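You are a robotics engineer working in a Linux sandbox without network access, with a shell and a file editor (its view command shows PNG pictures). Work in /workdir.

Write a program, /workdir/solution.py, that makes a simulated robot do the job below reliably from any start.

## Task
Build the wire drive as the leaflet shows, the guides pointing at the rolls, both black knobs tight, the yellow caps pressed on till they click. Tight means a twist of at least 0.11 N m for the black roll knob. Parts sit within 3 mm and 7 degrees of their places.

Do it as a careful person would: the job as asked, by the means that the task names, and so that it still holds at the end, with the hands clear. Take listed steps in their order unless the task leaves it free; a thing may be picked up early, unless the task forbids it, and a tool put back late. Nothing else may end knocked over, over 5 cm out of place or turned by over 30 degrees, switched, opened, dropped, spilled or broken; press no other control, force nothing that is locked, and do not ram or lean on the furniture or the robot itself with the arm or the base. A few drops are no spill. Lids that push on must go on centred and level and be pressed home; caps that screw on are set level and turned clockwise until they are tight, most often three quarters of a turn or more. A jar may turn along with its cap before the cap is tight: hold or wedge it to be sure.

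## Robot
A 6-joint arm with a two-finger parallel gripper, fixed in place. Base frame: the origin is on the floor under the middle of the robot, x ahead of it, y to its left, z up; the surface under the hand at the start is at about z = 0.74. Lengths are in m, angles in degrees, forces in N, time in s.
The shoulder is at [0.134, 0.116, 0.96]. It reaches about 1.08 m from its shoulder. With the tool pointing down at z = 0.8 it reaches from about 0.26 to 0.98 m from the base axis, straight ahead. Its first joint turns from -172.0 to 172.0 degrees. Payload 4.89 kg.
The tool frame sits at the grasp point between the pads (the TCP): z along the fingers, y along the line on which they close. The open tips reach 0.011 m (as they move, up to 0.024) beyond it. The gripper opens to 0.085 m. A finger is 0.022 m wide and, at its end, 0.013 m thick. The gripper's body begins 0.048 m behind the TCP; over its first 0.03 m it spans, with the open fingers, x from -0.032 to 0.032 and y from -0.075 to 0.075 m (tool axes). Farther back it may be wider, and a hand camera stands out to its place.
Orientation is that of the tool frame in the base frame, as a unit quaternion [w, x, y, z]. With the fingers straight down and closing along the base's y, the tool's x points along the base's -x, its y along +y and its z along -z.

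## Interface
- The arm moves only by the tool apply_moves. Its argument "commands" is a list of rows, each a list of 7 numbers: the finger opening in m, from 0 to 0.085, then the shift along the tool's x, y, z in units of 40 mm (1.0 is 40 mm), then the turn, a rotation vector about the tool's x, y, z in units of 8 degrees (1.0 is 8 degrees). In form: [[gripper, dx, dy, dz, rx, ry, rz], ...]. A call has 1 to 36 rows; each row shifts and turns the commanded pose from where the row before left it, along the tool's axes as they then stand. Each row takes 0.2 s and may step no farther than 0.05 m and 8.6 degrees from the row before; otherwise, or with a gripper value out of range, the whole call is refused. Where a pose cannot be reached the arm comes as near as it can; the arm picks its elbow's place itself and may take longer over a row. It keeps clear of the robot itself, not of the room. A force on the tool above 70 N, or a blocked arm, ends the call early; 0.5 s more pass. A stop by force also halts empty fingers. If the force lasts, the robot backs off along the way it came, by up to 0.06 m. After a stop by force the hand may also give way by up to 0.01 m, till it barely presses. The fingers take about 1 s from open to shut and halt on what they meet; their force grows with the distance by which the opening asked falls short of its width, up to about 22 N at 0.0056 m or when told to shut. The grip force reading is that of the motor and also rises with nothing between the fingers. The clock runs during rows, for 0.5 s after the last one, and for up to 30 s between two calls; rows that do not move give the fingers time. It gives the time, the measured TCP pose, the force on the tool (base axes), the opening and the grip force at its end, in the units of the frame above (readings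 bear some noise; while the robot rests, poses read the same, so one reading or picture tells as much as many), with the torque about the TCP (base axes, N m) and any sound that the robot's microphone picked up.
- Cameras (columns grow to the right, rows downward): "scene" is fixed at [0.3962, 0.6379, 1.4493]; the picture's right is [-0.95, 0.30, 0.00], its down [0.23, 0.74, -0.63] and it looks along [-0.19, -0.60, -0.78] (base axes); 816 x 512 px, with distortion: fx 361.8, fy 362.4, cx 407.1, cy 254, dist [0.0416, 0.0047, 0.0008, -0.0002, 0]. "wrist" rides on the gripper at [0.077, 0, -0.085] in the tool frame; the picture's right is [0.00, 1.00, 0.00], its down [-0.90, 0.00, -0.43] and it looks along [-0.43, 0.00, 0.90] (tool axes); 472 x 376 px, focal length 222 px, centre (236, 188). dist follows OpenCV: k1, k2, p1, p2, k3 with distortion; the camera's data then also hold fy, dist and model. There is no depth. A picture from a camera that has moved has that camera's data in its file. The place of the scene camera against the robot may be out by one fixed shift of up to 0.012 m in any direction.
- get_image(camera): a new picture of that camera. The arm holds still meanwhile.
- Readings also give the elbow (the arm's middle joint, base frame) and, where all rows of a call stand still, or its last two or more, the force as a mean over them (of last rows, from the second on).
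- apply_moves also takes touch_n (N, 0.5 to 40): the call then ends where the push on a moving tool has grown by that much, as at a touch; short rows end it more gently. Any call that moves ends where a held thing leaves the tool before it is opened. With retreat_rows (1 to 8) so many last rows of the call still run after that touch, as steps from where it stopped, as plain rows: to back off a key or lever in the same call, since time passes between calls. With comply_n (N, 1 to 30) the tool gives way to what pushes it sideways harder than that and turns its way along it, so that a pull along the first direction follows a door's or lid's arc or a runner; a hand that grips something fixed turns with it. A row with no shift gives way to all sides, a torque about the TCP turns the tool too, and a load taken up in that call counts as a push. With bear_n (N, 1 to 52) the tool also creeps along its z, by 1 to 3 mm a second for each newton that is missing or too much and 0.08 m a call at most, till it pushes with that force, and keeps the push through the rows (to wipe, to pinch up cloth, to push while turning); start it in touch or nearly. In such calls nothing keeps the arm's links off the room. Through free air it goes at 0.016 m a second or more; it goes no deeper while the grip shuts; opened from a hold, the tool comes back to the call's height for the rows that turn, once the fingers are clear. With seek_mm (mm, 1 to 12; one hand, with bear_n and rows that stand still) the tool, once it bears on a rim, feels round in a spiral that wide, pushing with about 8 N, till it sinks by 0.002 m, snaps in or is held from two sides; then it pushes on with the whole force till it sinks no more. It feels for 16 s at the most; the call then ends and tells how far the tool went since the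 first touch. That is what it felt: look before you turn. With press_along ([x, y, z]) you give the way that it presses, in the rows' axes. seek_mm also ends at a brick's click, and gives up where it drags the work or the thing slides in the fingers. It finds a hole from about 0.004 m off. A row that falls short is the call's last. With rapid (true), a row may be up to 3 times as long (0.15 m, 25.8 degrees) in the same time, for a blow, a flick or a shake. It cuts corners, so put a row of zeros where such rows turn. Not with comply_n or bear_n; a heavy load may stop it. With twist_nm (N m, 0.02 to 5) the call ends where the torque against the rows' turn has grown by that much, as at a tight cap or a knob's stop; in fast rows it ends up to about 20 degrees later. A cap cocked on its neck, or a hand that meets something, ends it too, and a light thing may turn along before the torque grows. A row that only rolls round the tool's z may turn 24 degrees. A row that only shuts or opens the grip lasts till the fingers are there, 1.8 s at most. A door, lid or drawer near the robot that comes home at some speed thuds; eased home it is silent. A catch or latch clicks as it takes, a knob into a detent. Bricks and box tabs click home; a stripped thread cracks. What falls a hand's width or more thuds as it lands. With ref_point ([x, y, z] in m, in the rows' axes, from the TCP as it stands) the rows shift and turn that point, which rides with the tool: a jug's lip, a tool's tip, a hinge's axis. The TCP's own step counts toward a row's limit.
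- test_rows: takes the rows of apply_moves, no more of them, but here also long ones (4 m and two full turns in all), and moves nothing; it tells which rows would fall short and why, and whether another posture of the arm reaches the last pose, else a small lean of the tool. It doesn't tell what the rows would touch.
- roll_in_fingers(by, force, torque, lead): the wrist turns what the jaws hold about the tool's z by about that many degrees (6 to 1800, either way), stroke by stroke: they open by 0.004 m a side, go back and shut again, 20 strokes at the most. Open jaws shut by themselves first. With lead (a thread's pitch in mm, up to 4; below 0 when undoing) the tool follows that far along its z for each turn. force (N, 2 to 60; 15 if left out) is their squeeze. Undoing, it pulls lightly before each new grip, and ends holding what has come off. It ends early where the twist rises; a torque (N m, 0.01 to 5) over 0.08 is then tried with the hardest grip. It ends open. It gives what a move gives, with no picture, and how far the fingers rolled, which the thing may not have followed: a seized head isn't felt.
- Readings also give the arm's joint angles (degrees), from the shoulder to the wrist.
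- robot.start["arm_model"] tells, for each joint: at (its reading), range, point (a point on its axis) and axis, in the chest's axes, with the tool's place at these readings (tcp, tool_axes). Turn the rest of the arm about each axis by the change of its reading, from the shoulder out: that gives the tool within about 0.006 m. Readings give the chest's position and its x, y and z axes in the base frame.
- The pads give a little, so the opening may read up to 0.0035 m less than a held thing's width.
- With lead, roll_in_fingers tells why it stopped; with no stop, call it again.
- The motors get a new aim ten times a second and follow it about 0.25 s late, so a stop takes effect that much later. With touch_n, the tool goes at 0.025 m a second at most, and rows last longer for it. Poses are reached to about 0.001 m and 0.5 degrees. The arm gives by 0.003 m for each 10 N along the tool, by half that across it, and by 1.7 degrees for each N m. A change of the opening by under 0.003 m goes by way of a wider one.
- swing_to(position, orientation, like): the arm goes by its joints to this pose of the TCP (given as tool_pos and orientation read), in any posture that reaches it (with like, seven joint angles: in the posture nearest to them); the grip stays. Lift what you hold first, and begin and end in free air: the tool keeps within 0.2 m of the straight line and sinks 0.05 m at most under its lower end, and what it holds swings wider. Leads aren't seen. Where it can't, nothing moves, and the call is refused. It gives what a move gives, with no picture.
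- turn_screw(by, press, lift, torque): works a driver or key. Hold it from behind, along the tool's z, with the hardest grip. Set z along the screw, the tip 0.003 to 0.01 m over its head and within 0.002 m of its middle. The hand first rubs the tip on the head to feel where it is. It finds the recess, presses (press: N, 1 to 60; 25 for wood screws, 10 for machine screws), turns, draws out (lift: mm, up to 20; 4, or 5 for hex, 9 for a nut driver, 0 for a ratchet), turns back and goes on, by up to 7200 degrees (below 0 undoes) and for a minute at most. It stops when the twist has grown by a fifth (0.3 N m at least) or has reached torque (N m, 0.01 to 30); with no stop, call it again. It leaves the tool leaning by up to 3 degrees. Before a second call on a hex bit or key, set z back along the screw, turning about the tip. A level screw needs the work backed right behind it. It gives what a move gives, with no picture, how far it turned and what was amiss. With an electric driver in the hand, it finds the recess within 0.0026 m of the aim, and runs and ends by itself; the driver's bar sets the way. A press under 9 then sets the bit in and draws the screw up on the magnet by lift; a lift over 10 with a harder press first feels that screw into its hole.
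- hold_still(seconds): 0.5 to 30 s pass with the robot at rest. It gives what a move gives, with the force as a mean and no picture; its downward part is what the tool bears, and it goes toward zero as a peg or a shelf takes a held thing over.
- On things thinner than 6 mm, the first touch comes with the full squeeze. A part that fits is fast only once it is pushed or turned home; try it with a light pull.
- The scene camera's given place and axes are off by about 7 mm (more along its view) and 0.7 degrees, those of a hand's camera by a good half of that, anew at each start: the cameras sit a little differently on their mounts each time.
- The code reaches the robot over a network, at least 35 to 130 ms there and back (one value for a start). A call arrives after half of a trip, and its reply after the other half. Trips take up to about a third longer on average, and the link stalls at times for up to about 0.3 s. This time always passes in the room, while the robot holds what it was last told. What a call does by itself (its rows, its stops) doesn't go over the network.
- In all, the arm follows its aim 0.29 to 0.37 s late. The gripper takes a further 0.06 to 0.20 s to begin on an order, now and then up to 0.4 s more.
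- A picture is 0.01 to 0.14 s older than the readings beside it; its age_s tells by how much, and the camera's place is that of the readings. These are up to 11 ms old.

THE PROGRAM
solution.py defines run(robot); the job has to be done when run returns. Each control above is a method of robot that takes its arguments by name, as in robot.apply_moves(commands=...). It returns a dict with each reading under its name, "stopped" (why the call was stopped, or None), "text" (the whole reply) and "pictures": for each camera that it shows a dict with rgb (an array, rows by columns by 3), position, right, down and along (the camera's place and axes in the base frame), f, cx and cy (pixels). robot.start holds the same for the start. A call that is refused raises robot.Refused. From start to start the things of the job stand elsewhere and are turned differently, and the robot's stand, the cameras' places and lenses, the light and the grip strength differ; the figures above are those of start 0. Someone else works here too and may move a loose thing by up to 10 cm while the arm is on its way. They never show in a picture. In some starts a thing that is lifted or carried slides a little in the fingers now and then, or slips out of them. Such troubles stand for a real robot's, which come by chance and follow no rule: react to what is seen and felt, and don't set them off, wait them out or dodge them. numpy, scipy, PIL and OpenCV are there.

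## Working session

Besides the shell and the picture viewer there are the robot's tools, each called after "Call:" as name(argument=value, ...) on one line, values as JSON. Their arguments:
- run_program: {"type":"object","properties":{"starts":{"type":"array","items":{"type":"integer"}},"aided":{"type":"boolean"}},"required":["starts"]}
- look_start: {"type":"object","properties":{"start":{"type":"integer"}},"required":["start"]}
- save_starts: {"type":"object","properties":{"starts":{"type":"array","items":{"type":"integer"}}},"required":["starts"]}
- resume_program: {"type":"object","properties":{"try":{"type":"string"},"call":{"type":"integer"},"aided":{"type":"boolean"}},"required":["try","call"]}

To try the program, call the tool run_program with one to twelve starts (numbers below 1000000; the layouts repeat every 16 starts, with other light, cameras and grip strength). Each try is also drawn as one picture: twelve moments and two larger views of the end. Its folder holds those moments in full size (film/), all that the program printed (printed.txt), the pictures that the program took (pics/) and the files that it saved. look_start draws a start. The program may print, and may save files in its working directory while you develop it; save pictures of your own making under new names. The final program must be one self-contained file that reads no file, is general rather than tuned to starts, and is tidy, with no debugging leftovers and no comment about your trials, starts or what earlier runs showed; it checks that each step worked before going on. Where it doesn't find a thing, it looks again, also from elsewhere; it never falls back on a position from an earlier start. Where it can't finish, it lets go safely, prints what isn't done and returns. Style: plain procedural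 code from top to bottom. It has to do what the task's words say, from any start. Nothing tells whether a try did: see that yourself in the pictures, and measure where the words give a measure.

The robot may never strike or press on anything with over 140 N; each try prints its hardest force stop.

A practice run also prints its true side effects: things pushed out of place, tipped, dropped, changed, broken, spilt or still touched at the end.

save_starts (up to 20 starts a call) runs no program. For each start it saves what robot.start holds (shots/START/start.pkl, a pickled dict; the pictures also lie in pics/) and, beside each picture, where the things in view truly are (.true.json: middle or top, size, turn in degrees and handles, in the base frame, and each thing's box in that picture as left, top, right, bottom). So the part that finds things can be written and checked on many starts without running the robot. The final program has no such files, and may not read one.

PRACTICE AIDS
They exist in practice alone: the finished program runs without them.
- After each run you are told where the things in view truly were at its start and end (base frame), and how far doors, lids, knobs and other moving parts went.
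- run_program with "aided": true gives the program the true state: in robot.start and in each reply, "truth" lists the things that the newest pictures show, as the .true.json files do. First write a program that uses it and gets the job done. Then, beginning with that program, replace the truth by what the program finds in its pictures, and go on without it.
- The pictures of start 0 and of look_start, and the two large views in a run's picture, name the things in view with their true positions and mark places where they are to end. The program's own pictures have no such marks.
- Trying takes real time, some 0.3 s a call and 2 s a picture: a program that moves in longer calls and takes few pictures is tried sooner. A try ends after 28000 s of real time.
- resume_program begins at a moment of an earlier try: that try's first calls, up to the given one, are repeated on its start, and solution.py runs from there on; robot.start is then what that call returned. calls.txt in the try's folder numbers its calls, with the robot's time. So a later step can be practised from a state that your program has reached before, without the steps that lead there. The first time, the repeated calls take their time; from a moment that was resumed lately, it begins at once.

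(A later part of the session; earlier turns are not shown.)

```bash
cd /workdir && cat src/00_head.py src/10_shapes.py src/20_arm.py
```

```text
"""Builds the four-roll wire drive in the order of its leaflet.

The wrist camera finds the drive and is calibrated on it. Each part is then found on the bench, gripped, measured
in the fingers, felt into its seat and checked. Shapes are given in mm, all else is in m, radians and N.
The drive's frame lies on its plate, midway between the roll studs: x to the torch, y away from the robot, z up.
"""
from collections import Counter
from contextlib import suppress
from functools import cache
from itertools import product
from types import SimpleNamespace

import cv2
import numpy as np
from numpy.linalg import inv, norm
from scipy.ndimage import gaussian_filter
from scipy.spatial import ConvexHull
from scipy.spatial.transform import Rotation

DEG = np.pi / 180
UP = np.array([0.0, 0.0, 1.0])


# ---------------------------------------------------------------- poses

def pose(rotation, position):
    frame = np.eye(4)
    frame[:3, :3], frame[:3, 3] = rotation, position
    return frame


def nudge(x=0.0, y=0.0, z=0.0, rx=0.0, ry=0.0, rz=0.0):
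    """A shift and a rotation vector as a pose."""
    return pose(cv2.Rodrigues(np.array([rx, ry, rz], float))[0], [x, y, z])


def carry(frame, points):
    return np.asarray(points) @ frame[:3, :3].T + frame[:3, 3]


def apart(a, b):
    """The distance between two poses, seen from above."""
    return norm(a[:2, 3] - b[:2, 3])


def lattice(x, y, z):
    return np.stack(np.meshgrid(x, y, z), -1).reshape(-1, 3)


def wrap(angle):
    return (angle + np.pi) % (2 * np.pi) - np.pi


def yaw_of(frame):
    return np.arctan2(frame[1, 0], frame[0, 0])


def tool_pose(position, heading, tilt=0.0):
    """Fingers down, leaning by tilt toward the heading and closing across it; the camera rides behind them."""
    return nudge(*position, rz=heading) @ nudge(ry=np.pi - tilt)


def heading_of(tool):
    return np.arctan2(-tool[0, 1], tool[1, 1])


def tilt_of(tool):
    return np.arctan2(-tool[2, 0], -tool[2, 2])


# ---------------------------------------------------------------- shapes, each made of convex solids

def prism(outline, z0, z1):
    return np.array([[x, y, z] for z in (z0, z1) for x, y in outline], float)


def box(x0, x1, y0, y1, z0, z1):
    return prism([(x0, y0), (x1, y0), (x1, y1), (x0, y1)], z0, z1)


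def post(x, y, *rings):
    """An upright solid of revolution through rings of (height, radius)."""
    turns = np.arange(32) * np.pi / 16
    return np.array([[x + r * np.cos(a), y + r * np.sin(a), z] for z, r in rings for a in turns])


def bore(x, y, z, radius):
    """The mouth of a hole, as a thin disc."""
    return post(x, y, (z - 0.3, radius), (z + 0.02, radius))


def rod(*rings):
    """A solid of revolution about x."""
    return post(0, 0, *rings)[:, [2, 0, 1]]


def cradle(start, end, floor, top):
    """A U-shaped rest along x."""
    wall = prism([(10.3, 0), (5.4, 0), (5.4, top - 3), (7, top), (10.3, top)], start, end)[:, [2, 0, 1]]
    return [box(start, end, -10.2, 10.2, 0, floor), wall, wall * [1, -1, 1]]


def make_shape(*pieces):
    """Edges and face planes of pieces of (material, corners)."""
    ends, normals, planes = [], [], []
    solids = [corners / 1000 for _, corners in pieces]
    for solid in solids:
        hull = ConvexHull(solid)
        for a, (face, neighbours) in enumerate(zip(hull.simplices, hull.neighbors)):
            for k, b in enumerate(neighbours):
                if a < b and hull.equations[a, :3] @ hull.equations[b, :3] < 0.9999:
                    ends.append(solid[np.delete(face, k)])
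                    normals.append(hull.equations[[a, b], :3])
        planes.append(np.unique(hull.equations.round(6), axis=0))
    normals = np.array(normals)
    corners = np.vstack(solids)
    return SimpleNamespace(materials=[material for material, _ in pieces], solids=solids, planes=planes,
                           corners=corners, splits=np.cumsum([len(solid) for solid in solids])[:-1],
                           middle=(corners.min(0) + corners.max(0)) / 2, middles=[solid.mean(0) for solid in solids],
                           ends=np.array(ends), normals=normals, sharp=(normals[:, 0] * normals[:, 1]).sum(1) < 0.8)


def drive_shape():
    middle = [box(-110.4, 110.4, -47.8, 115, -7, 0), post(0, -21.2, (0, 3.85), (20.3, 3.85), (21.3, 2.9)),
              box(-11.2, 11.2, 26.1, 28.8, 0, 6.6), box(-5.2, 5.2, 8.2, 10.9, 0, 6.6)]
    half = [box(4.4, 89.5, 48.3, 75.3, 0, 9.7), box(8.5, 11.2, 15.4, 26.1, 0, 6.6),
            post(32, 0, (0, 4.8), (21.9, 4.8)), post(32, 0, (21.9, 2.7), (29.6, 2.7), (30.3, 2)),
            post(16, 64.2, (9.7, 3.9), (33.9, 3.9), (34.8, 3))]
    half += [solid + [0, 18.5, 0] for solid in cradle(76.2, 95.9, 10.5, 18.5)]
    half += [solid[:, [1, 0, 2]] + [70, 0, 0] for solid in cradle(84.7, 107.5, 12.6, 21.2)]
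    return make_shape(*[("steel", solid) for solid in middle + half + [solid * [-1, 1, 1] for solid in half]])


def guide_shape(material):
    return make_shape((material, rod((-28, 6.8), (-12.4, 6.8))), (material, rod((-12.4, 4.6), (8.4, 4.6))),
                      (material, rod((8.4, 6.8), (17, 6.8), (28, 1.9))))


def arm_shape(material, side):
    tab = [(7.9, -12.9), (30.1, -12.9), (21, -36.6), (11.2, -36.6), (7.9, -30)]
    pieces = [(material, post(0, 0, (0, 9.7), (15.5, 9.7))), ("steel", post(16, -29.7, (0.4, 14.2), (12, 14.2))),
              (material, box(7.9, 71.6, -12.9, 1.6, 0, 15.5)), (material, prism(tab, 13, 15.5)),
              ("hole", bore(0, 0, 15.5, 4.3)), ("steel", post(16, -29.7, (15.5, 4.3), (18, 4.3)))]
    return make_shape(*[(name, solid * [side, 1, 1]) for name, solid in pieces])


DRIVE = drive_shape()
DRIVE_HEIGHT = 0.072  # of its plate over the bench
STAND = make_shape(("blue", box(-76, 76, -61, 114, -72, -62)), ("steel", box(-54, 54, -42, 100, -62, -7)),
                   ("black", rod((-149, 26.5), (-54, 26.5)) + [0, 18, -38]))
SHAPES = {
    "block": make_shape(("brass", box(-8, 8, -6.9, 6.9, 0, 29)), ("black", post(0, 0, (29, 3.8), (31.8, 3.8)))),
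    "pinion": make_shape(("brass", post(0, 0, (0, 14), (10, 14))), ("brass", post(0, 0, (10, 8), (20.4, 8))),
                         ("hole", bore(0, 0, 20.4, 4.4))),
    "gear": make_shape(("black", post(0, 0, (0, 24.8), (9, 24.8))), ("black", post(0, 0, (9, 9), (21, 9))),
                       ("steel", bore(0, 0, 21, 8.95)), ("hole", bore(0, 0, 21.02, 5.3))),
    "roll": make_shape(("steel", post(0, 0, (0, 18.3), (11.5, 18.3))), ("hole", bore(0, 0, 11.5, 9.5))),
    "blue guide": guide_shape("blue"),
    "brass guide": guide_shape("brass"),
    "knob": make_shape(("black", post(0, 0, (0, 11.7), (8, 11.7))), ("black", post(0, 0, (8, 12.4), (17.3, 12.4)))),
    "red arm": arm_shape("red", -1),
    "green arm": arm_shape("green", 1),
    "tensioner": make_shape(("orange", rod((-28, 7.3), (-13.5, 7.3))), ("steel", rod((-13.5, 5), (10.8, 5))),
                            ("steel", rod((10.8, 7), (19.2, 7))), ("steel", rod((19.2, 3.3), (27.5, 3.3)))),
    "cap": make_shape(("yellow", post(0, 0, (0, 8), (11.5, 8)))),
    "dog hole": make_shape(("black", post(0, 0, (0, 9.5), (0.3, 9.5)))),
}
RODS = ("blue guide", "brass guide", "tensioner")
ARMS = ("red arm", "green arm")
PROUD = {"knob": 0.0066, "cap": 0.002}  # how high these rest over their seats till they are screwed or pressed home


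def tip_depth(opening):
    """How far the fingertips reach beyond the TCP; their links swing them outward as they shut."""
    return np.sqrt(0.0575 ** 2 - (opening / 2 - 0.0057) ** 2) - 0.033


def hand_solids(opening):
    """The pads, links and palm of the gripper in the tool's frame."""
    y, z = 500 * opening, 1000 * tip_depth(opening)
    sides = [(11, [(y, z), (y + 8, z), (y + 8, z - 38), (y, z - 38)]),
             (14, [(y + 6, z - 17), (y + 13, z - 17), (y + 33, z - 48), (y + 30, z - 58), (y + 1, z - 46)]),
             (20, [(y + 1, z - 40), (y + 14, z - 40), (y + 14, z - 52), (20, -80), (6, -75)]),
             (14, [(y + 33, z - 48), (y + 18, z - 52), (45, -90), (70, -90), (66, -62)])]
    finger = [prism(outline, -width, width)[:, [2, 0, 1]] for width, outline in sides]
    palm = [box(-21, 21, -22, 22, -80, -62), box(-38, 38, -42, 42, -100, -76)]
    return [solid / 1000 for solid in finger + [solid * [1, -1, 1] for solid in finger] + palm]


# ---------------------------------------------------------------- moving the arm

OPEN = 0.085
SHOULDER = np.array([0.06, 0.0, 0.96])
ROLL_LIMIT = 172 * DEG


def swivel(point):
    """The first joint's angle with the wrist over this point."""
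    x, y, _ = point - SHOULDER
    return np.arctan2(y, x) - np.arcsin(0.134 / max(np.hypot(x, y), 0.2))


def reachable(tool, spare=0.012):
    """Whether the arm is long enough, with some to spare, and the wrist can roll that far."""
    wrist = tool[:3, 3] - 0.242 * tool[:3, 2]
    angle = swivel(wrist)
    side = np.array([-np.sin(angle), np.cos(angle), 0])
    link = np.cross(side, tool[:3, 2])
    link /= norm(link)
    stretch = norm(wrist + 0.1 * link - 0.134 * side - SHOULDER)
    return 0.22 < stretch < 0.817 - spare and link @ tool[:3, 0] > np.cos(ROLL_LIMIT + 0.2 * DEG)


def take_reading(job, reply):
    w, x, y, z = reply["orientation"]
    job.reply, job.clicked = reply, job.clicked or "snap" in reply["text"]
    job.at = pose(Rotation.from_quat([x, y, z, w]).as_matrix(), reply["tool_pos"] + job.bias)
    return reply


def send(job, poses, rest=0, **options):
    """Moves through poses that lie a row apart, then rests for some rows. Returns why it stopped, if it did."""
    rows = []
    for target in poses:
        step = inv(job.aim) @ target
        turn = Rotation.from_matrix(step[:3, :3]).as_rotvec()
        rows.append([job.grip, *(step[:3, 3] / 0.04).tolist(), *(turn / (8 * DEG)).tolist()])
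        job.aim = target
    rows += [[job.grip, 0, 0, 0, 0, 0, 0]] * rest
    for first in range(0, len(rows), 36):
        if take_reading(job, job.robot.apply_moves(commands=rows[first:first + 36], **options))["stopped"]:
            break
    if job.reply["stopped"] or "bear_n" in options or norm(job.at[:3, 3] - job.aim[:3, 3]) > 0.012:
        job.aim = job.at
    return job.reply["stopped"]


def path(start, end, step=0.045):
    """Poses along a straight line; the heading turns the way that the wrist's range allows."""
    a, b = start[:3, 3], end[:3, 3]
    roll_a, roll_b = wrap(heading_of(start) - swivel(a)), wrap(heading_of(end) - swivel(b))
    tilt_a, tilt_b = tilt_of(start), tilt_of(end)
    turn = abs(roll_b - roll_a + swivel(b) - swivel(a)) + abs(tilt_b - tilt_a)
    count = int(max(norm(b - a) / step, turn / (7 * DEG))) + 1
    while True:
        poses = [start]
        for s in np.arange(1, count + 1) / count:
            point = a + s * (b - a)
            heading = swivel(point) + roll_a + s * (roll_b - roll_a)
            poses.append(tool_pose(point, heading, tilt_a + s * (tilt_b - tilt_a)))
        if all(np.trace(p[:3, :3].T @ q[:3, :3]) > 1 + 2 * np.cos(8.3 * DEG) for p, q in zip(poses, poses[1:])):
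            return poses[1:]
        count += 1


def move(job, *targets, step=0.045, rest=0, **options):
    poses = [job.aim]
    for target in targets:
        poses += path(poses[-1], target, step)
    return send(job, poses[1:], rest, **options)


def settle(job, target, within=0.0006, tries=4):
    """Moves to a pose in free air and trims what the readings show to be amiss."""
    for _ in range(tries):
        if move(job, target, rest=2):
            return
        miss = inv(target) @ job.at
        turn = Rotation.from_matrix(miss[:3, :3]).as_rotvec()
        job.aim = target @ nudge(*miss[:3, 3] * 0.5, *turn * 0.5)
        if norm(job.at[:2, 3] - target[:2, 3]) < within and norm(turn) < 0.5 * DEG:
            return


def raised(tool, height):
    """The pose at no less than this height."""
    return nudge(z=max(height - tool[2, 3], 0)) @ tool


def drawn_in(tool):
    """The pose, moved toward the robot till it is within reach."""
    inward = (SHOULDER - tool[:3, 3]) * [1, 1, 0]
    for distance in np.arange(0, 0.3, 0.005):
        nearer = nudge(*inward * distance / norm(inward)) @ tool
        if reachable(nearer, 0.004):
            return nearer
    return tool


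def travel(job, target, rest=2):
    """Goes up, across above everything on the bench, and down."""
    height = job.bench + 0.155
    corners = [drawn_in(raised(job.aim, height)), drawn_in(raised(target, height)), target]
    poses = [job.aim]
    for corner in corners:
        if norm(corner - poses[-1]) > 1e-4:
            poses += [drawn_in(p) for p in path(poses[-1], corner, 0.04)]
    stopped = send(job, poses[1:], rest)
    if stopped:
        raise RuntimeError("the arm was stopped on its way: " + stopped)


def set_grip(job, opening):
    job.grip = float(np.clip(opening, 0, OPEN))
    send(job, [], rest=3)
```

```bash
cd /workdir && cat src/30_see.py src/40_drive.py
```

```text
# ---------------------------------------------------------------- pictures and shapes in them

MOUNT = nudge(0.077, 0, -0.085, ry=-25.45 * DEG) @ nudge(rz=np.pi / 2)
TONES = np.float32([[1 / 3, 1, 0], [1 / 3, -1, -1], [1 / 3, 0, 1]])  # brightness, redness and blueness from log RGB


def camera_pose(shot):
    axes = np.column_stack([shot["right"], shot["down"], shot["along"]])
    return pose(Rotation.from_matrix(axes).as_matrix(), shot["position"])


def project(picture, frame, points):
    """The pixels of points whose frame is given in the camera's."""
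    seen = carry(frame, points)
    flat = seen[:, :2] / np.maximum(seen[:, 2:], 0.005)
    return flat * (1 + picture.bulge * (flat ** 2).sum(1, keepdims=True)) * picture.focal + picture.centre


def paint(canvas, pixels, value):
    outline = cv2.convexHull(np.clip(pixels * 16, -1e6, 1e6).round().astype(np.int32))
    cv2.fillConvexPoly(canvas, outline, value, shift=4)


def disc(radius):
    return cv2.getStructuringElement(cv2.MORPH_ELLIPSE, (2 * radius + 1, 2 * radius + 1))


def silhouette(picture, frame, solids, margin=0):
    """The pixels that solids take up, with a margin."""
    area = np.zeros(picture.covered.shape, np.uint8)
    for solid in solids:
        paint(area, project(picture, frame, solid), 1)
    return cv2.dilate(area, disc(margin)) > 0


def make_picture(shot):
    rgb = np.asarray(shot["rgb"], np.float32)
    return SimpleNamespace(rgb=rgb, given=camera_pose(shot), focal=shot["f"], bulge=shot.get("dist", [0])[0],
                           centre=np.array([shot["cx"], shot["cy"]]) - 0.5, covered=np.zeros(rgb.shape[:2], bool),
                           depth=np.full(rgb.shape[:2], np.inf), before=None)


def wrist_picture(job, shot, opening):
    """A picture with the pose of the tool that took it and the pixels that the hand covers."""
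    picture = make_picture(shot)
    picture.tool = picture.given @ inv(MOUNT)
    picture.camera, picture.wood = picture.given @ job.mount, job.wood
    picture.covered = silhouette(picture, inv(MOUNT @ job.mount), hand_solids(opening), 2 if job.views else 11)
    return picture


def snap(job):
    """Takes a wrist picture. The camera's pose is the finer reading, so the tool's readings are tied to it."""
    picture = wrist_picture(job, job.robot.get_image(camera="wrist")["pictures"]["wrist"], job.reply["opening"])
    change = picture.tool[:3, 3] - job.at[:3, 3]
    job.bias = job.bias + change
    job.at, job.aim = nudge(*change) @ job.at, nudge(*change) @ job.aim
    return picture


def view_pose(job, target, heading, distance, slant=0.0, tilt=0.0):
    """The tool's pose with the camera at this distance from the target, looking at it slant off the vertical."""
    ray = [np.sin(slant) * np.cos(heading), np.sin(slant) * np.sin(heading), -np.cos(slant)]
    tool = tool_pose(target - distance * np.array(ray), heading, tilt) @ nudge(*-MOUNT[:3, 3])
    return raised(tool, job.bench + 0.145)


def look_at(job, target, heading, distance, slant=0.0, tilt=0.0):
    """Takes a picture of the target, from farther inward and more aslant if the wanted pose is out of reach."""
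    outward = np.arctan2(target[1], target[0] - SHOULDER[0])
    views = [view_pose(job, target, heading, distance, slant, tilt)]
    views += [view_pose(job, target, outward, distance, a * DEG, max(a - 10, 0) * DEG) for a in range(10, 55, 5)]
    travel(job, next((view for view in views if reachable(view)), drawn_in(views[-1])))
    return snap(job)


def in_view(picture, pixels, depths=None):
    """Which pixels are in the picture and not covered; with depths, also not behind what is known to stand there."""
    rows, columns = picture.covered.shape
    inside = ((pixels >= 3) & (pixels < [columns - 4, rows - 4])).all(1)
    x, y = pixels[inside].round().astype(int).T
    inside[inside] = ~picture.covered[y, x] & (depths is None or depths[inside] < picture.depth[y, x] + 0.0015)
    return inside


def behind(shape, points, eye):
    """Which points the shape hides from the eye."""
    hidden = np.zeros(len(points), bool)
    rays = eye - points
    for planes in shape.planes:
        gap = points @ planes[:, :3].T + planes[:, 3] + 5e-5
        rate = rays @ planes[:, :3].T
        crossing = -gap / np.where(np.abs(rate) < 1e-12, 1e-12, rate)
        hidden |= np.where(rate >= 0, crossing, 1).min(1) > np.maximum(np.where(rate < 0, crossing, 0).max(1), 0)
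    return hidden


def outline(picture, shape, frame):
    """Points on the shape's visible edges, with their pixels and the edges' normals in the picture."""
    eye = inv(frame)[:3, 3]
    facing = np.einsum("ijk,ik->ij", shape.normals, eye - shape.ends[:, 0]) > 0
    ends = shape.ends[(facing[:, 0] != facing[:, 1]) | (shape.sharp & facing[:, 0])]
    lengths = norm(ends[:, 1] - ends[:, 0], axis=1)
    marks = np.cumsum(lengths)
    spots = np.arange(0, marks[-1], max(marks[-1] / 1500, norm(eye) / picture.focal))
    edge = np.searchsorted(marks, spots)
    along = (ends[edge, 1] - ends[edge, 0]) / lengths[edge, None]
    points = ends[edge, 0] + along * (marks[edge] - spots)[:, None]
    pixels = project(picture, frame, points)
    tangents = (project(picture, frame, points + 1e-5 * along) - pixels) * norm(eye) / picture.focal / 1e-5
    keep = in_view(picture, pixels, carry(frame, points)[:, 2]) & (norm(tangents, axis=1) > 0.3)
    keep[keep] = ~behind(shape, points[keep], eye)
    normals = tangents[keep, ::-1] * [1, -1]
    return points[keep], pixels[keep], normals / norm(normals, axis=1, keepdims=True)


def sample(image, pixels):
    return cv2.remap(image, pixels.astype(np.float32), None, cv2.INTER_CUBIC, borderMode=cv2.BORDER_REPLICATE)


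def best_shift(picture, pixels, normals, reach):
    """The shift in the picture that lays an outline on the most contrast."""
    steps = np.arange(-reach, reach + 1)
    shifts = np.stack(np.meshgrid(steps, steps), -1).reshape(-1, 2)
    few = slice(None, None, len(pixels) // 400 + 1)
    spots, across = pixels[few, None] + shifts, 0.8 * normals[few, None]
    contrast = norm(sample(picture.rgb, spots + across) - sample(picture.rgb, spots - across), axis=2)
    return shifts[(contrast / (contrast + 30)).mean(0).argmax()]


def nearest_edges(picture, pixels, normals, spread):
    """For each pixel, the offset along its normal to the likeliest edge, and how clear that edge is (0 to 1)."""
    steps = np.arange(-np.ceil(2.5 * spread) - 1, np.ceil(2.5 * spread) + 1.1, 0.5)
    lines = pixels[:, None] + steps[:, None] * normals[:, None]
    aside = 0.8 * normals[:, None, ::-1] * [1, -1]
    profile = (sample(picture.rgb, lines - aside) + sample(picture.rgb, lines) + sample(picture.rgb, lines + aside)) / 3
    slope = norm(profile[:, 2:] - profile[:, :-2], axis=2)
    left, middle, right = slope[:, :-2], slope[:, 1:-1], slope[:, 2:]
    peaks = (middle > left) & (middle >= right) & (middle > 4)
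    offsets = steps[2:-2] + 0.25 * peaks * (left - right) / np.minimum(left - 2 * middle + right, -1e-6)
    clarity = peaks * middle / (middle + 25)
    best = np.arange(len(pixels)), (clarity * np.exp(-0.3 * (offsets / spread) ** 2)).argmax(1)
    return offsets[best], clarity[best]


def fit_edges(shape, pictures, frame_in, spreads, reach=0, first=None):
    """Finds the numbers x, each about as small as its spread, for which frame_in(picture, x) lays the shape's
    edges on those of the pictures. Returns them and the support, the share of the outline that is found."""
    spreads = np.array(spreads, float)
    x = np.zeros(len(spreads)) if first is None else np.array(first, float)
    support = 0.0
    for spread in (2, 1.5, 1, 0.7, 0.6, 0.5):
        slopes, gaps, clarities = [], [], []
        for picture in pictures:
            points, pixels, normals = outline(picture, shape, frame_in(picture, x))
            if len(points) < 10:
                continue
            shift = best_shift(picture, pixels, normals, reach) if reach else np.zeros(2)
            offsets, clarity = nearest_edges(picture, pixels + shift, normals, spread)
            moved = [project(picture, frame_in(picture, x + 1e-6 * unit), points) for unit in np.eye(len(x))]
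            slopes.append(((np.array(moved) - pixels) * normals).sum(2).T * spreads / 1e-6)
            gaps.append(offsets + normals @ shift)
            clarities.append(clarity)
        if not slopes:
            return x, 0.0
        slopes, gaps, clarity = np.vstack(slopes), np.concatenate(gaps), np.concatenate(clarities)
        misses = np.zeros(len(gaps)) if reach else gaps
        for _ in range(6):
            weighted = slopes.T * clarity / (1 + 1.7 * (misses / spread) ** 2) ** 2
            change = np.linalg.solve(weighted @ slopes + np.eye(len(x)), weighted @ gaps - x / spreads)
            misses = gaps - slopes @ change
        x, reach = x + change * spreads, 0
        support = np.mean(clarity * (np.abs(misses) < 0.7))
    return x, support


# ---------------------------------------------------------------- finding the drive

PLATE_MIDDLE = np.array([0, 0.0336, 0])


def plate_guesses(picture, height, middle, span, cell):
    """Poses of the drive where the picture shows a grey rectangle of its plate's size amid wood, best first."""
    steps = np.arange(-span, span, cell)
    grid = np.stack(np.meshgrid(middle[0] + steps, middle[1] + steps, [height]), -1)[:, :, 0]
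    frame = inv(picture.given)
    pixels = project(picture, frame, grid.reshape(-1, 3))
    seen = (in_view(picture, pixels) & (carry(frame, grid.reshape(-1, 3))[:, 2] > 0.05)).reshape(grid.shape[:2])
    rgb = np.maximum(sample(picture.rgb, np.clip(pixels, -9, 9999).reshape(*grid.shape[:2], 2)), 0) + 8
    warmth = np.log(rgb[..., 0] / rgb[..., 2])
    in_reach = np.abs(norm(grid[..., :2], axis=2) - 0.68) < 0.33
    warmth = np.clip(warmth - np.percentile(warmth[seen & in_reach], 70), -0.45, 0.1)
    layers = np.dstack([seen, seen * warmth, seen * warmth ** 2, seen * np.log(rgb[..., 1])]).astype(np.float32)
    x, y = np.meshgrid(*2 * [np.arange(-round(0.17 / cell), round(0.17 / cell) + 1) * cell])
    scores, yaws = [], np.arange(0, 180, 4) * DEG
    for yaw in yaws:
        outside = np.maximum(np.abs(x * np.cos(yaw) + y * np.sin(yaw)) - 0.110,
                             np.abs(y * np.cos(yaw) - x * np.sin(yaw)) - 0.081)
        means = []
        for zone in (outside < 0, (outside < 0) & (outside > -0.015), (outside > 0) & (outside < 0.015)):
            sums = cv2.filter2D(layers, -1, np.float32(zone / zone.sum()), borderType=cv2.BORDER_CONSTANT)
            means.append(np.moveaxis(sums / np.maximum(sums[..., :1], 0.6), 2, 0))
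        plate, rim, around = means
        unevenness = np.sqrt(np.maximum(plate[2] - plate[1] ** 2, 0))
        odd_brightness = np.maximum(np.abs(plate[3] - around[3] + 0.25) - 0.35, 0)
        score = around[1] - rim[1] - unevenness - odd_brightness
        scores.append(np.where(np.minimum(plate[0], around[0]) > 0.999, score, -1))
    scores = np.array(scores) - ~in_reach
    guesses = []
    while len(guesses) < 3 and scores.max() > 0.03:
        k, row, column = np.unravel_index(scores.argmax(), scores.shape)
        centre = grid[row, column]
        yaw = yaws[k] + np.pi * (centre[1] * np.cos(yaws[k]) < centre[0] * np.sin(yaws[k]))
        guesses.append(nudge(*centre, rz=yaw) @ nudge(*-PLATE_MIDDLE))
        scores[:, norm(grid - centre, axis=2) < 0.15] = -1
    return guesses


def wood_tones(drive, picture):
    """The tones of the bench on either side of the drive, in this light."""
    spots = lattice(np.r_[-0.4:-0.16:0.005, 0.16:0.4:0.005], np.r_[-0.08:0.24:0.005], -DRIVE_HEIGHT)
    pixels = project(picture, inv(picture.given) @ drive, spots)
    x, y = pixels[in_view(picture, pixels)].round().astype(int).T
    return np.median(np.log(picture.rgb[y, x] + 10) @ TONES, axis=0)


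def measure_drive(job, guess):
    """Fits the drive's pose and the camera's mounting together, to views from several sides."""
    centre = carry(guess, PLATE_MIDDLE)
    picture = look_at(job, centre, yaw_of(guess) + np.pi / 2, 0.3, 8 * DEG)
    guesses = plate_guesses(picture, centre[2], centre, 0.3, 0.003)
    if not guesses:
        return False
    drive, pictures, x = guesses[0], [picture], None

    def frame_in(picture, x):
        return inv(picture.given @ nudge(*x[4:])) @ drive @ nudge(*x[:3], rz=x[3])

    spreads = [0.01, 0.01, 0.005, 0.05, 0.003, 0.003, 0.006, 0.008, 0.008, 0.008]
    x, support = fit_edges(DRIVE, pictures, frame_in, spreads, reach=8)
    x, support = fit_edges(DRIVE, pictures, frame_in, spreads, first=x)
    if support < 0.25:
        return False
    for turn, distance, slant, tilt in [(0, 0.18, 38, 24), (90, 0.18, 15, 0), (90, 0.18, 38, 24), (0, 0.17, -4, -22),
                                        (-90, 0.18, 15, 0), (-90, 0.18, 38, 24)]:
        heading = yaw_of(drive) + (90 + turn) * DEG
        pictures.append(look_at(job, carry(drive, [0, 0.025, 0]), heading, distance, slant * DEG, tilt * DEG))
        x, support = fit_edges(DRIVE, pictures, frame_in, spreads, reach=9, first=x)
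    x, support = fit_edges(DRIVE, pictures, frame_in, spreads, first=x)
    if support < 0.25:
        return False
    job.drive, job.mount, job.views = drive @ nudge(*x[:3], rz=x[3]), nudge(*x[4:]), pictures[1:]
    job.bench, job.wood = job.drive[2, 3] - DRIVE_HEIGHT, wood_tones(job.drive, picture)
    return True


def find_drive(job):
    """Tries what the scene camera suggests, then searches round the robot with the wrist camera."""
    height = job.bench + DRIVE_HEIGHT
    scene = make_picture(job.robot.start["pictures"]["scene"])
    if any(measure_drive(job, guess) for guess in plate_guesses(scene, height, [0, 0], 1.15, 0.006)):
        return
    first = np.arctan2(*job.robot.start["tool_pos"][1::-1])
    for turn in (0, 35, -35, 70, -70, 105, -105):
        azimuth = np.clip(first + turn * DEG, -130 * DEG, 140 * DEG)
        centre = np.array([0.68 * np.cos(azimuth), 0.68 * np.sin(azimuth), height])
        picture = look_at(job, centre, azimuth, 0.42, 15 * DEG)
        if any(measure_drive(job, guess) for guess in plate_guesses(picture, height, centre, 0.6, 0.005)):
            return
    raise RuntimeError("the drive was not found")


def start_job(robot):
    job = SimpleNamespace(robot=robot, bias=np.zeros(3), grip=OPEN, mount=np.eye(4), views=[], wood=None, bench=0.74,
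                          loose=[], fitted=[], held=None, stray=None, lost=set(), misses=[], failed=[], clicked=False, setbacks=0)
    take_reading(job, robot.start)
    job.aim = job.at
    return job
```

```bash
cd /workdir && cat src/50_parts.py src/55_anyhow.py
```

```text
# ---------------------------------------------------------------- finding the parts

# Each material's shades: their share, then the means and spreads of their three tones, all in hundredths.
SHADES = {
    "wood": [(88, -2, 0, 0, 10, 2, 3), (3, 15, -4, 3, 15, 3, 4), (9, -30, 1, -1, 20, 3, 4)],
    "steel": [(10, -50, 2, -1, 18, 5, 6), (20, -21, -5, 8, 18, 4, 4), (50, 24, -9, 14, 22, 4, 5), (20, 50, 0, 1, 20, 3, 4)],
    "black": [(24, -114, 0, 2, 45, 5, 8), (76, -78, -8, 14, 32, 4, 5)],
    "brass": [(28, -91, 20, -62, 25, 6, 18), (31, -58, 11, -43, 20, 5, 13), (21, -17, 4, -35, 22, 4, 12),
              (20, 16, -4, -15, 22, 5, 13)],
    "blue": [(100, -32, -45, 60, 28, 12, 14)],
    "red": [(23, -94, 76, -2, 28, 20, 8), (77, -28, 62, 9, 16, 18, 5)],
    "green": [(49, -60, -76, -33, 35, 17, 8), (51, -18, -56, -20, 14, 12, 6)],
    "orange": [(32, -44, 45, -47, 30, 8, 13), (68, -12, 29, -29, 17, 11, 11)],
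    "yellow": [(28, -55, 8, -76, 22, 4, 19), (39, 0, -1, -43, 16, 4, 17), (33, 1, 3, -69, 14, 3, 13)],
}
# The ways that each part can lie: the turn (degrees about x and y) from upright, and the range of yaws that differ.
RESTS = {
    "block": [(0, 0, 180), (0, 90, 360), (90, 0, 360)],
    "pinion": [(0, 0, 1), (0, 180, 1), (0, 90, 360), (0, 120, 360)],
    "gear": [(0, 0, 1), (0, 180, 1), (0, 90, 360), (0, 142, 360)],
    "roll": [(0, 0, 1), (0, 90, 180)],
    "knob": [(0, 0, 1), (0, 90, 180)],
    "cap": [(0, 0, 1), (0, 90, 180)],
    "red arm": [(0, 0, 360), (180, 0, 360), (-90, 0, 360)],
    "green arm": [(0, 0, 360), (180, 0, 360), (-90, 0, 360)],
    "blue guide": [(0, 0, 360)], "brass guide": [(0, 0, 360)], "tensioner": [(0, 0, 360)],
    "dog hole": [(0, 0, 1)],
}
BORDER = 120


def tones_of(picture):
    """Each pixel's brightness, redness and blueness against those of the wood round about.
    A channel that is burnt out is given the value that it would have on wood."""
    rgb = cv2.GaussianBlur(picture.rgb, (0, 0), 0.6)
    logs, burnt = np.log(rgb + 10), rgb > 247
    tones = logs @ TONES
    wood = (np.abs(tones - picture.wood) < [0.7, 0.1, 0.14]).all(2) & ~picture.covered & ~burnt.any(2)
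    usual = np.median(np.vstack([tones[wood][::7], picture.wood]), axis=0).astype(np.float32)
    tint = np.float32([usual[1], 0, usual[2]])
    tones = np.where(burnt, (logs - tint).max(2, keepdims=True) + tint, logs) @ TONES
    for leeway in ([0.7, 0.07, 0.1], [0.4, 0.05, 0.07]):
        wood = (np.abs(tones - usual) < leeway).all(2) & ~picture.covered
        sums = np.dstack([tones * wood[..., None], wood]).astype(np.float32)
        overall = sums.mean((0, 1)) + np.float32([*picture.wood, 1]) / 1000
        sums = cv2.blur(cv2.blur(sums, (61, 61)), (61, 61)) + 0.01 * overall
        usual = sums[..., :3] / sums[..., 3:]
    return tones - usual


def edge_field(image, faint):
    """Each pixel's edge as a complex number: the strength (0 to 1) at twice the angle of its normal."""
    slope = (cv2.Sobel(image, cv2.CV_32F, 1, 0) + 1j * cv2.Sobel(image, cv2.CV_32F, 0, 1)).reshape(*image.shape[:2], -1)
    return (slope ** 2).sum(2) / ((np.abs(slope) ** 2).sum(2) + faint ** 2)


def evidence_in(picture):
    """Padded maps of how much more (up to 1) or less (down to -1) each pixel looks like a material than like wood,
    of the edges, and of what is seen."""
    tones, likelihoods = 100 * tones_of(picture), {}
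    for material, shades in SHADES.items():
        likelihoods[material] = sum(
            shade[0] / shade[4:].prod() * (1 + (tones - shade[1:4]) ** 2 @ shade[4:] ** -2 / 12) ** -7.5
            for shade in np.float32(shades))
    floor = 0.05 * sum(likelihoods.values()) + 1e-8
    wood = likelihoods.pop("wood") + floor
    maps = {material: np.log((likelihood + floor) / wood) / 3 for material, likelihood in likelihoods.items()}
    maps["any"] = np.max(list(maps.values()), axis=0)
    maps["steel"] = np.maximum(maps["steel"], -0.35)  # it mirrors the wood
    edges = edge_field(cv2.GaussianBlur(picture.rgb, (0, 0), 0.6), 90)
    maps.update(across=edges.real, aslant=edges.imag, seen=1)
    return {key: np.pad(np.float32(value * ~picture.covered), BORDER) for key, value in maps.items()}


def cover(picture, things):
    """Marks the pixels that these things take up."""
    for thing in things:
        picture.covered |= silhouette(picture, inv(picture.camera) @ thing.frame, thing.shape.solids, 2)


def pixel_grid(picture):
    return np.moveaxis(np.indices(picture.covered.shape)[::-1], 0, -1)


def at_height(picture, pixels, height):
    """The points at this height that pixels show."""
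    flat = (pixels - picture.centre) / picture.focal
    rays = flat @ picture.camera[:3, :2].T + picture.camera[:3, 2]
    return picture.camera[:3, 3] + rays * (height - picture.camera[2, 3]) / np.minimum(rays[..., 2:], -0.05)


def stencil(picture, shape, frame):
    """A small map of which material shows where, counted from 1, and the place of its corner in the padded maps."""
    pixels = project(picture, inv(picture.camera) @ frame, shape.corners) + BORDER
    corner = np.floor(pixels.min(0)).astype(int) - 5
    labels = np.zeros(np.minimum(np.ceil(pixels.max(0)).astype(int) - corner + 6, 400)[::-1], np.uint8)
    pieces = np.split(pixels - corner, shape.splits)
    toward = picture.camera[:3, 3] - frame[:3, 3]
    for k in np.argsort(carry(frame, shape.middles) @ (toward / norm(toward) + 2 * UP)):
        paint(labels, pieces[k], shape.materials.index(shape.materials[k]) + 1)
    return labels, corner


def match(picture, evidence, name, frame, reach):
    """Shifts a part over the bench by up to reach pixels, to where its colours and edges fit best, and rates it."""
    shape = SHAPES[name]
    part = SimpleNamespace(name=name, shape=shape, frame=frame, score=-np.inf, seen=0, fill=0, clutter=1)
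    labels, corner = stencil(picture, shape, frame)
    (x0, y0), (x1, y1) = corner - reach, corner + labels.shape[::-1] + reach
    if min(x0, y0) < 0 or y1 > evidence["seen"].shape[0] or x1 > evidence["seen"].shape[1]:
        return part
    middle = carry(inv(picture.camera), middle_of(part))
    edges = edge_field(labels, 0.1) * 0.0018 * picture.focal / middle[2]
    wanted = {material: labels == shape.materials.index(material) + 1 for material in shape.materials if material != "hole"}
    wanted.update(across=edges.real, aslant=edges.imag)
    scores = cv2.matchTemplate(np.dstack([evidence[key][y0:y1, x0:x1] for key in wanted]),
                               np.dstack(list(wanted.values())).astype(np.float32), cv2.TM_CCORR)
    _, part.score, _, (x, y) = cv2.minMaxLoc(scores)
    window = np.s_[y0 + y:y0 + y + labels.shape[0], x0 + x:x0 + x + labels.shape[1]]
    inside, seen = np.uint8(labels > 0), evidence["seen"][window]
    rim = cv2.dilate(inside, disc(5)) - cv2.dilate(inside, disc(2))
    part.seen = (seen * inside).sum() / inside.sum()
    part.fill = part.score / ((seen * (inside + np.abs(edges))).sum() + 1)
    part.clutter = (rim * (evidence["any"][window] > 0.4)).sum() / ((seen * rim).sum() + 1)
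    pixel = project(picture, np.eye(4), middle[None])[0] + [x - reach, y - reach]
    part.frame = nudge(*at_height(picture, pixel, middle_of(part)[2]) - middle_of(part)) @ frame
    return part


def middle_of(part):
    return carry(part.frame, part.shape.middle)


def lying(name, rest, yaw, point):
    """The frame of a part that lies in this way with its middle over a point."""
    frame = nudge(rz=yaw) @ nudge(rx=rest[0] * DEG, ry=rest[1] * DEG)
    corners = carry(frame, SHAPES[name].corners)
    return nudge(*point - [*(corners.max(0) + corners.min(0))[:2] / 2, corners[:, 2].min()]) @ frame


def sharpen(picture, part):
    """Refines a resting part's place by its edges."""
    first = part.frame

    def frame_for(x):
        return nudge(*first[:3, 3] + [x[0], x[1], 0], rz=x[2]) @ pose(first[:3, :3], 0)

    x, part.support = fit_edges(part.shape, [picture], lambda _, x: inv(picture.camera) @ frame_for(x),
                                [0.002, 0.002, 0.1])
    part.frame = frame_for(x)


def best_lying(job, picture, evidence, name, rest, centre, reach):
    """The best match of a part that lies in this way round a pixel, over all yaws."""
    def trial(yaw):
        frame = lying(name, rest, yaw * DEG, at_height(picture, centre, job.bench))
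        pixels = project(picture, inv(picture.camera) @ frame, SHAPES[name].corners)
        wanted, now = at_height(picture, np.array([centre, (pixels.min(0) + pixels.max(0)) / 2]), job.bench + 0.009)
        return match(picture, evidence, name, nudge(*wanted - now) @ frame, reach)

    def retrial(part, turn):
        middle = middle_of(part)
        return match(picture, evidence, name, nudge(*middle, rz=turn * DEG) @ nudge(*-middle) @ part.frame, 4)

    trials = sorted(map(trial, range(0, rest[2], 20)), key=lambda part: -part.score)[:2]
    trials = [retrial(part, turn) for part in trials for turn in ((0, -7, 7) if rest[2] > 1 else (0,))]
    best = max(trials, key=lambda part: part.score)
    best.upright = rest[:2] == (0, 0)
    return best


def identify(job, picture, evidence, blob):
    """The part that best explains a blob of pixels. Parts stand upright, unless one of their kind was lost."""
    rows, columns = np.nonzero(blob)
    centre = np.array([columns.min() + columns.max(), rows.min() + rows.max()]) / 2
    middle = at_height(picture, centre, job.bench + 0.009)
    scale = picture.focal / carry(inv(picture.camera), middle)[2]
    within = {key: value[rows + BORDER, columns + BORDER] for key, value in evidence.items()}
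    found = []
    for name, rests in RESTS.items():
        size, likeness = np.ptp(SHAPES[name].corners, axis=0) * scale, within[SHAPES[name].materials[0]]
        share = ((likeness > 0.4) & (likeness > within["any"] - 0.25)).sum() / size[:2].prod()
        if (0.06 < share or name == "roll") and 0.25 < len(rows) / size[:2].prod() < 9:
            reach = int(np.clip(abs(max(np.ptp(rows), np.ptp(columns)) - size.max()) / 2, 0.005 * scale, 36)) + 2
            found += [best_lying(job, picture, evidence, name, rest, centre, reach)
                      for rest in (rests if name in job.lost else rests[:1])]
    return max(found, key=lambda part: part.score * (1 if part.upright else 0.92), default=None)


def find_parts(job, picture, near=None, radius=np.inf):
    """The parts that the picture shows on the bench, or on so much of it."""
    cover(picture, fixtures(job))
    evidence, inner = evidence_in(picture), np.s_[BORDER:-BORDER, BORDER:-BORDER]
    foreign = (evidence["any"] > 0.4) | (np.hypot(evidence["across"], evidence["aslant"]) > 0.5)
    foreign = cv2.morphologyEx(np.uint8(foreign), cv2.MORPH_CLOSE, disc(3))[inner]
    points = at_height(picture, pixel_grid(picture), job.bench + 0.009)
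    grain = carry(inv(picture.camera), points)[..., 2] / picture.focal
    u, v, _ = np.moveaxis(carry(inv(job.drive), points), -1, 0)
    thickness = cv2.distanceTransform(foreign, cv2.DIST_L2, 3) * grain
    foreign[cv2.distanceTransform(np.uint8(thickness < 0.036), cv2.DIST_L2, 3) * grain < 0.042] = 0
    untried = (np.abs(u) < 0.68) & (-0.22 < v) & (v < 0.38) & (grain < 0.0023)
    if near is not None:
        untried &= norm(points - near, axis=2) < radius
    parts = []
    while (seeds := thickness * foreign * untried).max() > 0.0052:
        seed = np.unravel_index(seeds.argmax(), seeds.shape)
        span = norm(points - points[seed], axis=2)
        blobs = cv2.connectedComponents(foreign * (span < 0.075))[1]
        part = identify(job, picture, evidence, blobs == blobs[seed])
        if part and part.fill > 0.2 and part.clutter < 0.35:
            sharpen(picture, part)
            part.grain = grain[seed]
            parts.append(part)
            foreign[silhouette(picture, inv(picture.camera) @ part.frame, part.shape.solids, 4)] = 0
            untried &= span > 0.008
        else:
            untried &= (span > 0.04) | (blobs != blobs[seed])
    return parts


# ---------------------------------------------------------------- finding a part that has fallen and lies anyhow

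CELL = 0.002


def backdrop(picture, things):
    """Notes in the picture how far off these things are at each pixel, and returns the material that shows there."""
    rays = np.dstack([(pixel_grid(picture) - picture.centre) / picture.focal, np.ones(picture.covered.shape)])
    picture.depth, stuff = np.full(picture.covered.shape, np.inf), np.full(picture.covered.shape, "wood", object)
    for thing in things:
        frame = inv(picture.camera) @ thing.frame
        for material, solid, planes in zip(thing.shape.materials, thing.shape.solids, thing.shape.planes):
            area, faces = silhouette(picture, frame, [solid]), planes @ inv(frame)
            faces, depth = faces[faces[:, 3] > 0], np.full(area.shape, np.inf)
            depth[area] = (faces[:, 3] / np.maximum(-rays[area] @ faces[:, :3].T, 1e-6)).max(1, initial=0)
            stuff[depth < picture.depth] = material
            picture.depth = np.minimum(picture.depth, depth)
    return stuff


def novelty(job, old, new):
    """How far each pixel differs from an old picture of the bare drive: 1, or 0.3 where a shadow may be the cause."""
    points = at_height(new, pixel_grid(new), job.drive[2, 3] + 0.01)
    before = sample(old.rgb, project(old, inv(old.given @ job.mount), points.reshape(-1, 3)).reshape(*points.shape[:2], 2))
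    before, now = (np.log(cv2.GaussianBlur(np.maximum(rgb, 0), (0, 0), 0.8) + 40) for rgb in (before, new.rgb))
    lighter, darker = (now - cv2.dilate(before, disc(1))).max(2), (cv2.erode(before, disc(1)) - now).max(2)
    tinted = norm((now - before) @ TONES[:, 1:], axis=2) > 0.06
    return np.where((lighter > 0.09) | (darker > 0.4) | tinted & (darker > 0), 1, 0.3 * (darker > 0.09))


def pixel_votes(job, picture, materials):
    """For each material, how far each pixel shows it where something else was to be expected (-1 to 1)."""
    evidence = {key: value[BORDER:-BORDER, BORDER:-BORDER] for key, value in evidence_in(picture).items()}
    like = {key: evidence[key] > np.maximum(evidence["any"] - 0.3, -0.4) for key in SHADES if key != "wood"}
    like.update(wood=evidence["any"] < 0.2, hole=True)
    backdrop(picture, fixtures(job)[:1])
    bare = picture.depth
    stuff = backdrop(picture, fixtures(job) + job.loose)
    novel = 1.0 - np.any([(cv2.dilate(np.uint8(stuff == key), disc(1)) > 0) & like[key] for key in like], axis=0)
    if picture.before:
        novel = np.where(np.isfinite(bare) & (bare == picture.depth), novelty(job, picture.before, picture), novel)
    return np.array([np.where(like[key], 1.3 * novel - 0.3, novel - 1) for key in materials])


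def room_votes(job, pictures, materials, room):
    """The mean of the votes for each material and each cell of the room, from the pictures that see the cell."""
    cells = CELL * np.indices(room.counts).reshape(3, -1).T
    votes, counts = np.zeros((len(materials), len(cells)), np.float32), np.zeros(len(cells))
    for picture in pictures:
        maps, frame = pixel_votes(job, picture, materials), inv(picture.camera) @ room.frame
        pixels = project(picture, frame, cells)
        seen = in_view(picture, pixels, carry(frame, cells)[:, 2])
        x, y = pixels[seen].round().astype(int).T
        counts += seen
        votes[:, seen] += maps[:, y, x]
    votes = np.where(counts > 0, votes / np.maximum(counts, 3), -1)
    return gaussian_filter(votes.reshape(-1, *room.counts), (0, 0.7, 0.7, 0.7))


@cache
def probes(name):
    """Points just under the skin of a part, from its middle, with their materials."""
    shape, chance = SHAPES[name], np.random.default_rng(0)
    points = chance.uniform(shape.corners.min(0), shape.corners.max(0), (4000, 3))
    depths = np.array([-(points @ planes[:, :3].T + planes[:, 3]).max(1) for planes in shape.planes])
    solid = (depths.max(0) > 0.0007) & (depths.max(0) < 0.003)
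    if name == "roll":
        solid &= norm(points[:, :2], axis=1) > 0.0105
    return points[solid][:150] - shape.middle, np.array(shape.materials)[depths.argmax(0)[solid][:150]]


def likely_poses(votes, materials, name):
    """Climbs from many random poses to those where the part gathers most votes. Returns distinct ones, best first."""
    (points, stuff), chance, count = probes(name), np.random.default_rng(0), 500
    layers, counts = [materials.index(material) for material in stuff], np.array(votes.shape[1:])
    blurred = gaussian_filter(votes[layers[::10]].mean(0), 2).ravel()
    middles = CELL * np.column_stack(np.unravel_index(chance.choice(np.argsort(-blurred)[:2500], count), counts))
    turns, scores = Rotation.random(count, chance).as_matrix(), np.full(count, -np.inf)
    for spread in np.geomspace(1, 0.06, 160):
        new_turns = Rotation.from_rotvec(chance.normal(0, 0.5 * spread, (count, 3))).as_matrix() @ turns
        new_middles = middles + chance.normal(0, 0.005 * spread, (count, 3))
        cells = ((points @ new_turns.transpose(0, 2, 1) + new_middles[:, None]) / CELL).round().astype(int)
        x, y, z = np.clip(cells, 0, counts - 1).transpose(2, 0, 1)
        new_scores = np.where(((cells >= 0) & (cells < counts)).all(2), votes[layers, x, y, z], -1).mean(1)
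        better = new_scores > scores
        turns[better], middles[better], scores[better] = new_turns[better], new_middles[better], new_scores[better]
    found = []
    for k in np.argsort(-scores):
        frame = pose(turns[k], middles[k]) @ nudge(*-SHAPES[name].middle)
        if len(found) < 10 and all(mismatch(name, frame, other) > 0.004 for _, other in found):
            found.append((scores[k], frame))
    return found


@cache
def symmetries(name):
    """The turns that leave a part looking as it did."""
    if name in RODS:
        return np.array([nudge(rx=turn * DEG) for turn in range(0, 360, 3)])
    turns = [nudge(rz=turn * DEG) for turn in range(0, 360, max(RESTS[name][0][2], 3))]
    return np.array(turns + [turned_over(name) @ turn for turn in turns if name == "roll"])


def turned_over(name):
    return nudge(z=2 * SHAPES[name].middle[2], rx=np.pi)


def mismatch(name, a, b):
    """How far the points of a part lie apart in two poses, at the most."""
    points = skin(name)[::25]
    offsets = np.c_[points, np.ones(len(points))] @ (a @ symmetries(name) - b).transpose(0, 2, 1)
    return norm(offsets, axis=2).max(1).min()


def fit_pose(pictures, name, guess):
    """Refines a part's pose by its edges. Returns the support and the pose."""
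    shape, x = SHAPES[name], None

    def frame_for(x):
        return guess @ nudge(*shape.middle) @ nudge(*x) @ nudge(*-shape.middle)

    for _ in range(2):
        x, support = fit_edges(shape, pictures, lambda picture, x: inv(picture.camera) @ frame_for(x),
                               3 * [0.001] + 3 * [0.06], first=x)
    return support, frame_for(x)


def hole_on_top(pictures, name, frame):
    """Whether the ends of a knob or cap show that its hole is where this frame has its top."""
    turns, proof = np.arange(12) * np.pi / 6, 0
    for picture, (height, side) in product(pictures, ((2 * SHAPES[name].middle[2], 1), (0, -1))):
        end = inv(picture.camera) @ frame @ nudge(z=height)
        facing = side * inv(end)[2, 3] / norm(end[:3, 3])
        points = np.vstack([radius * np.c_[np.cos(turns), np.sin(turns), 0 * turns] for radius in (0.0012, 0.0058)])
        pixels = project(picture, end, points)
        if facing > 0.3 and in_view(picture, pixels, carry(end, points)[:, 2]).all():
            core, ring = np.median(sample(picture.rgb, pixels.reshape(2, -1, 2)).mean(2), axis=1) + 5
            proof += side * facing * np.clip(np.log(ring / core) - 0.15, -0.15, 0.15)
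    return proof > 0


def fallen_part(job, pictures, name, room, hint=None):
    """The part of this kind that the pictures show in a room of cells, resting on something, if there is one."""
    materials, found = sorted(set(probes(name)[1])), []
    guesses = [(score, room.frame @ frame) for score, frame in
               likely_poses(room_votes(job, pictures, materials, room), materials, name)]
    for score, guess in guesses + ([(guesses[0][0], hint)] if hint is not None else []):
        support, frame = fit_pose(pictures, name, guess)
        points = carry(frame, skin(name)[::3])
        if abs(gap(points, fixtures(job) + job.loose, points[:, 2].min() - job.bench)) < 0.004:
            found.append((support + 0.5 * score, support, score, frame))
    _, support, score, frame = max(found, key=lambda each: each[0], default=(0, 0, 0, np.eye(4)))
    job.dbg = support, score, frame
    if support < 0.2 or support + score < 0.6:
        return None
    if name in PROUD and hole_on_top(pictures, name, frame):
        frame = frame @ turned_over(name)
    frame = max(frame @ symmetries(name), key=lambda frame: frame[2, 2])
    part = SimpleNamespace(name=name, shape=SHAPES[name], frame=frame, support=support, seen=1, fill=0.6, grain=0.001)
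    flat = lying(name, (0, 0), yaw_of(frame), middle_of(part) * [1, 1, 0] + job.bench * UP)
    part.upright = mismatch(name, frame, flat) < 0.003
    part.frame = flat if part.upright else frame
    return part


def view_drive(job):
    """Pictures of the drive from the places where it was first measured."""
    job.grip, pictures = OPEN, []
    for old in job.views:
        travel(job, old.tool)
        pictures.append(snap(job))
        pictures[-1].before = old
    return pictures


def search_drive(job, name):
    room = SimpleNamespace(frame=job.drive @ nudge(-0.134, -0.072, -0.006), counts=(135, 106, 38))
    return fallen_part(job, view_drive(job), name, room)
```

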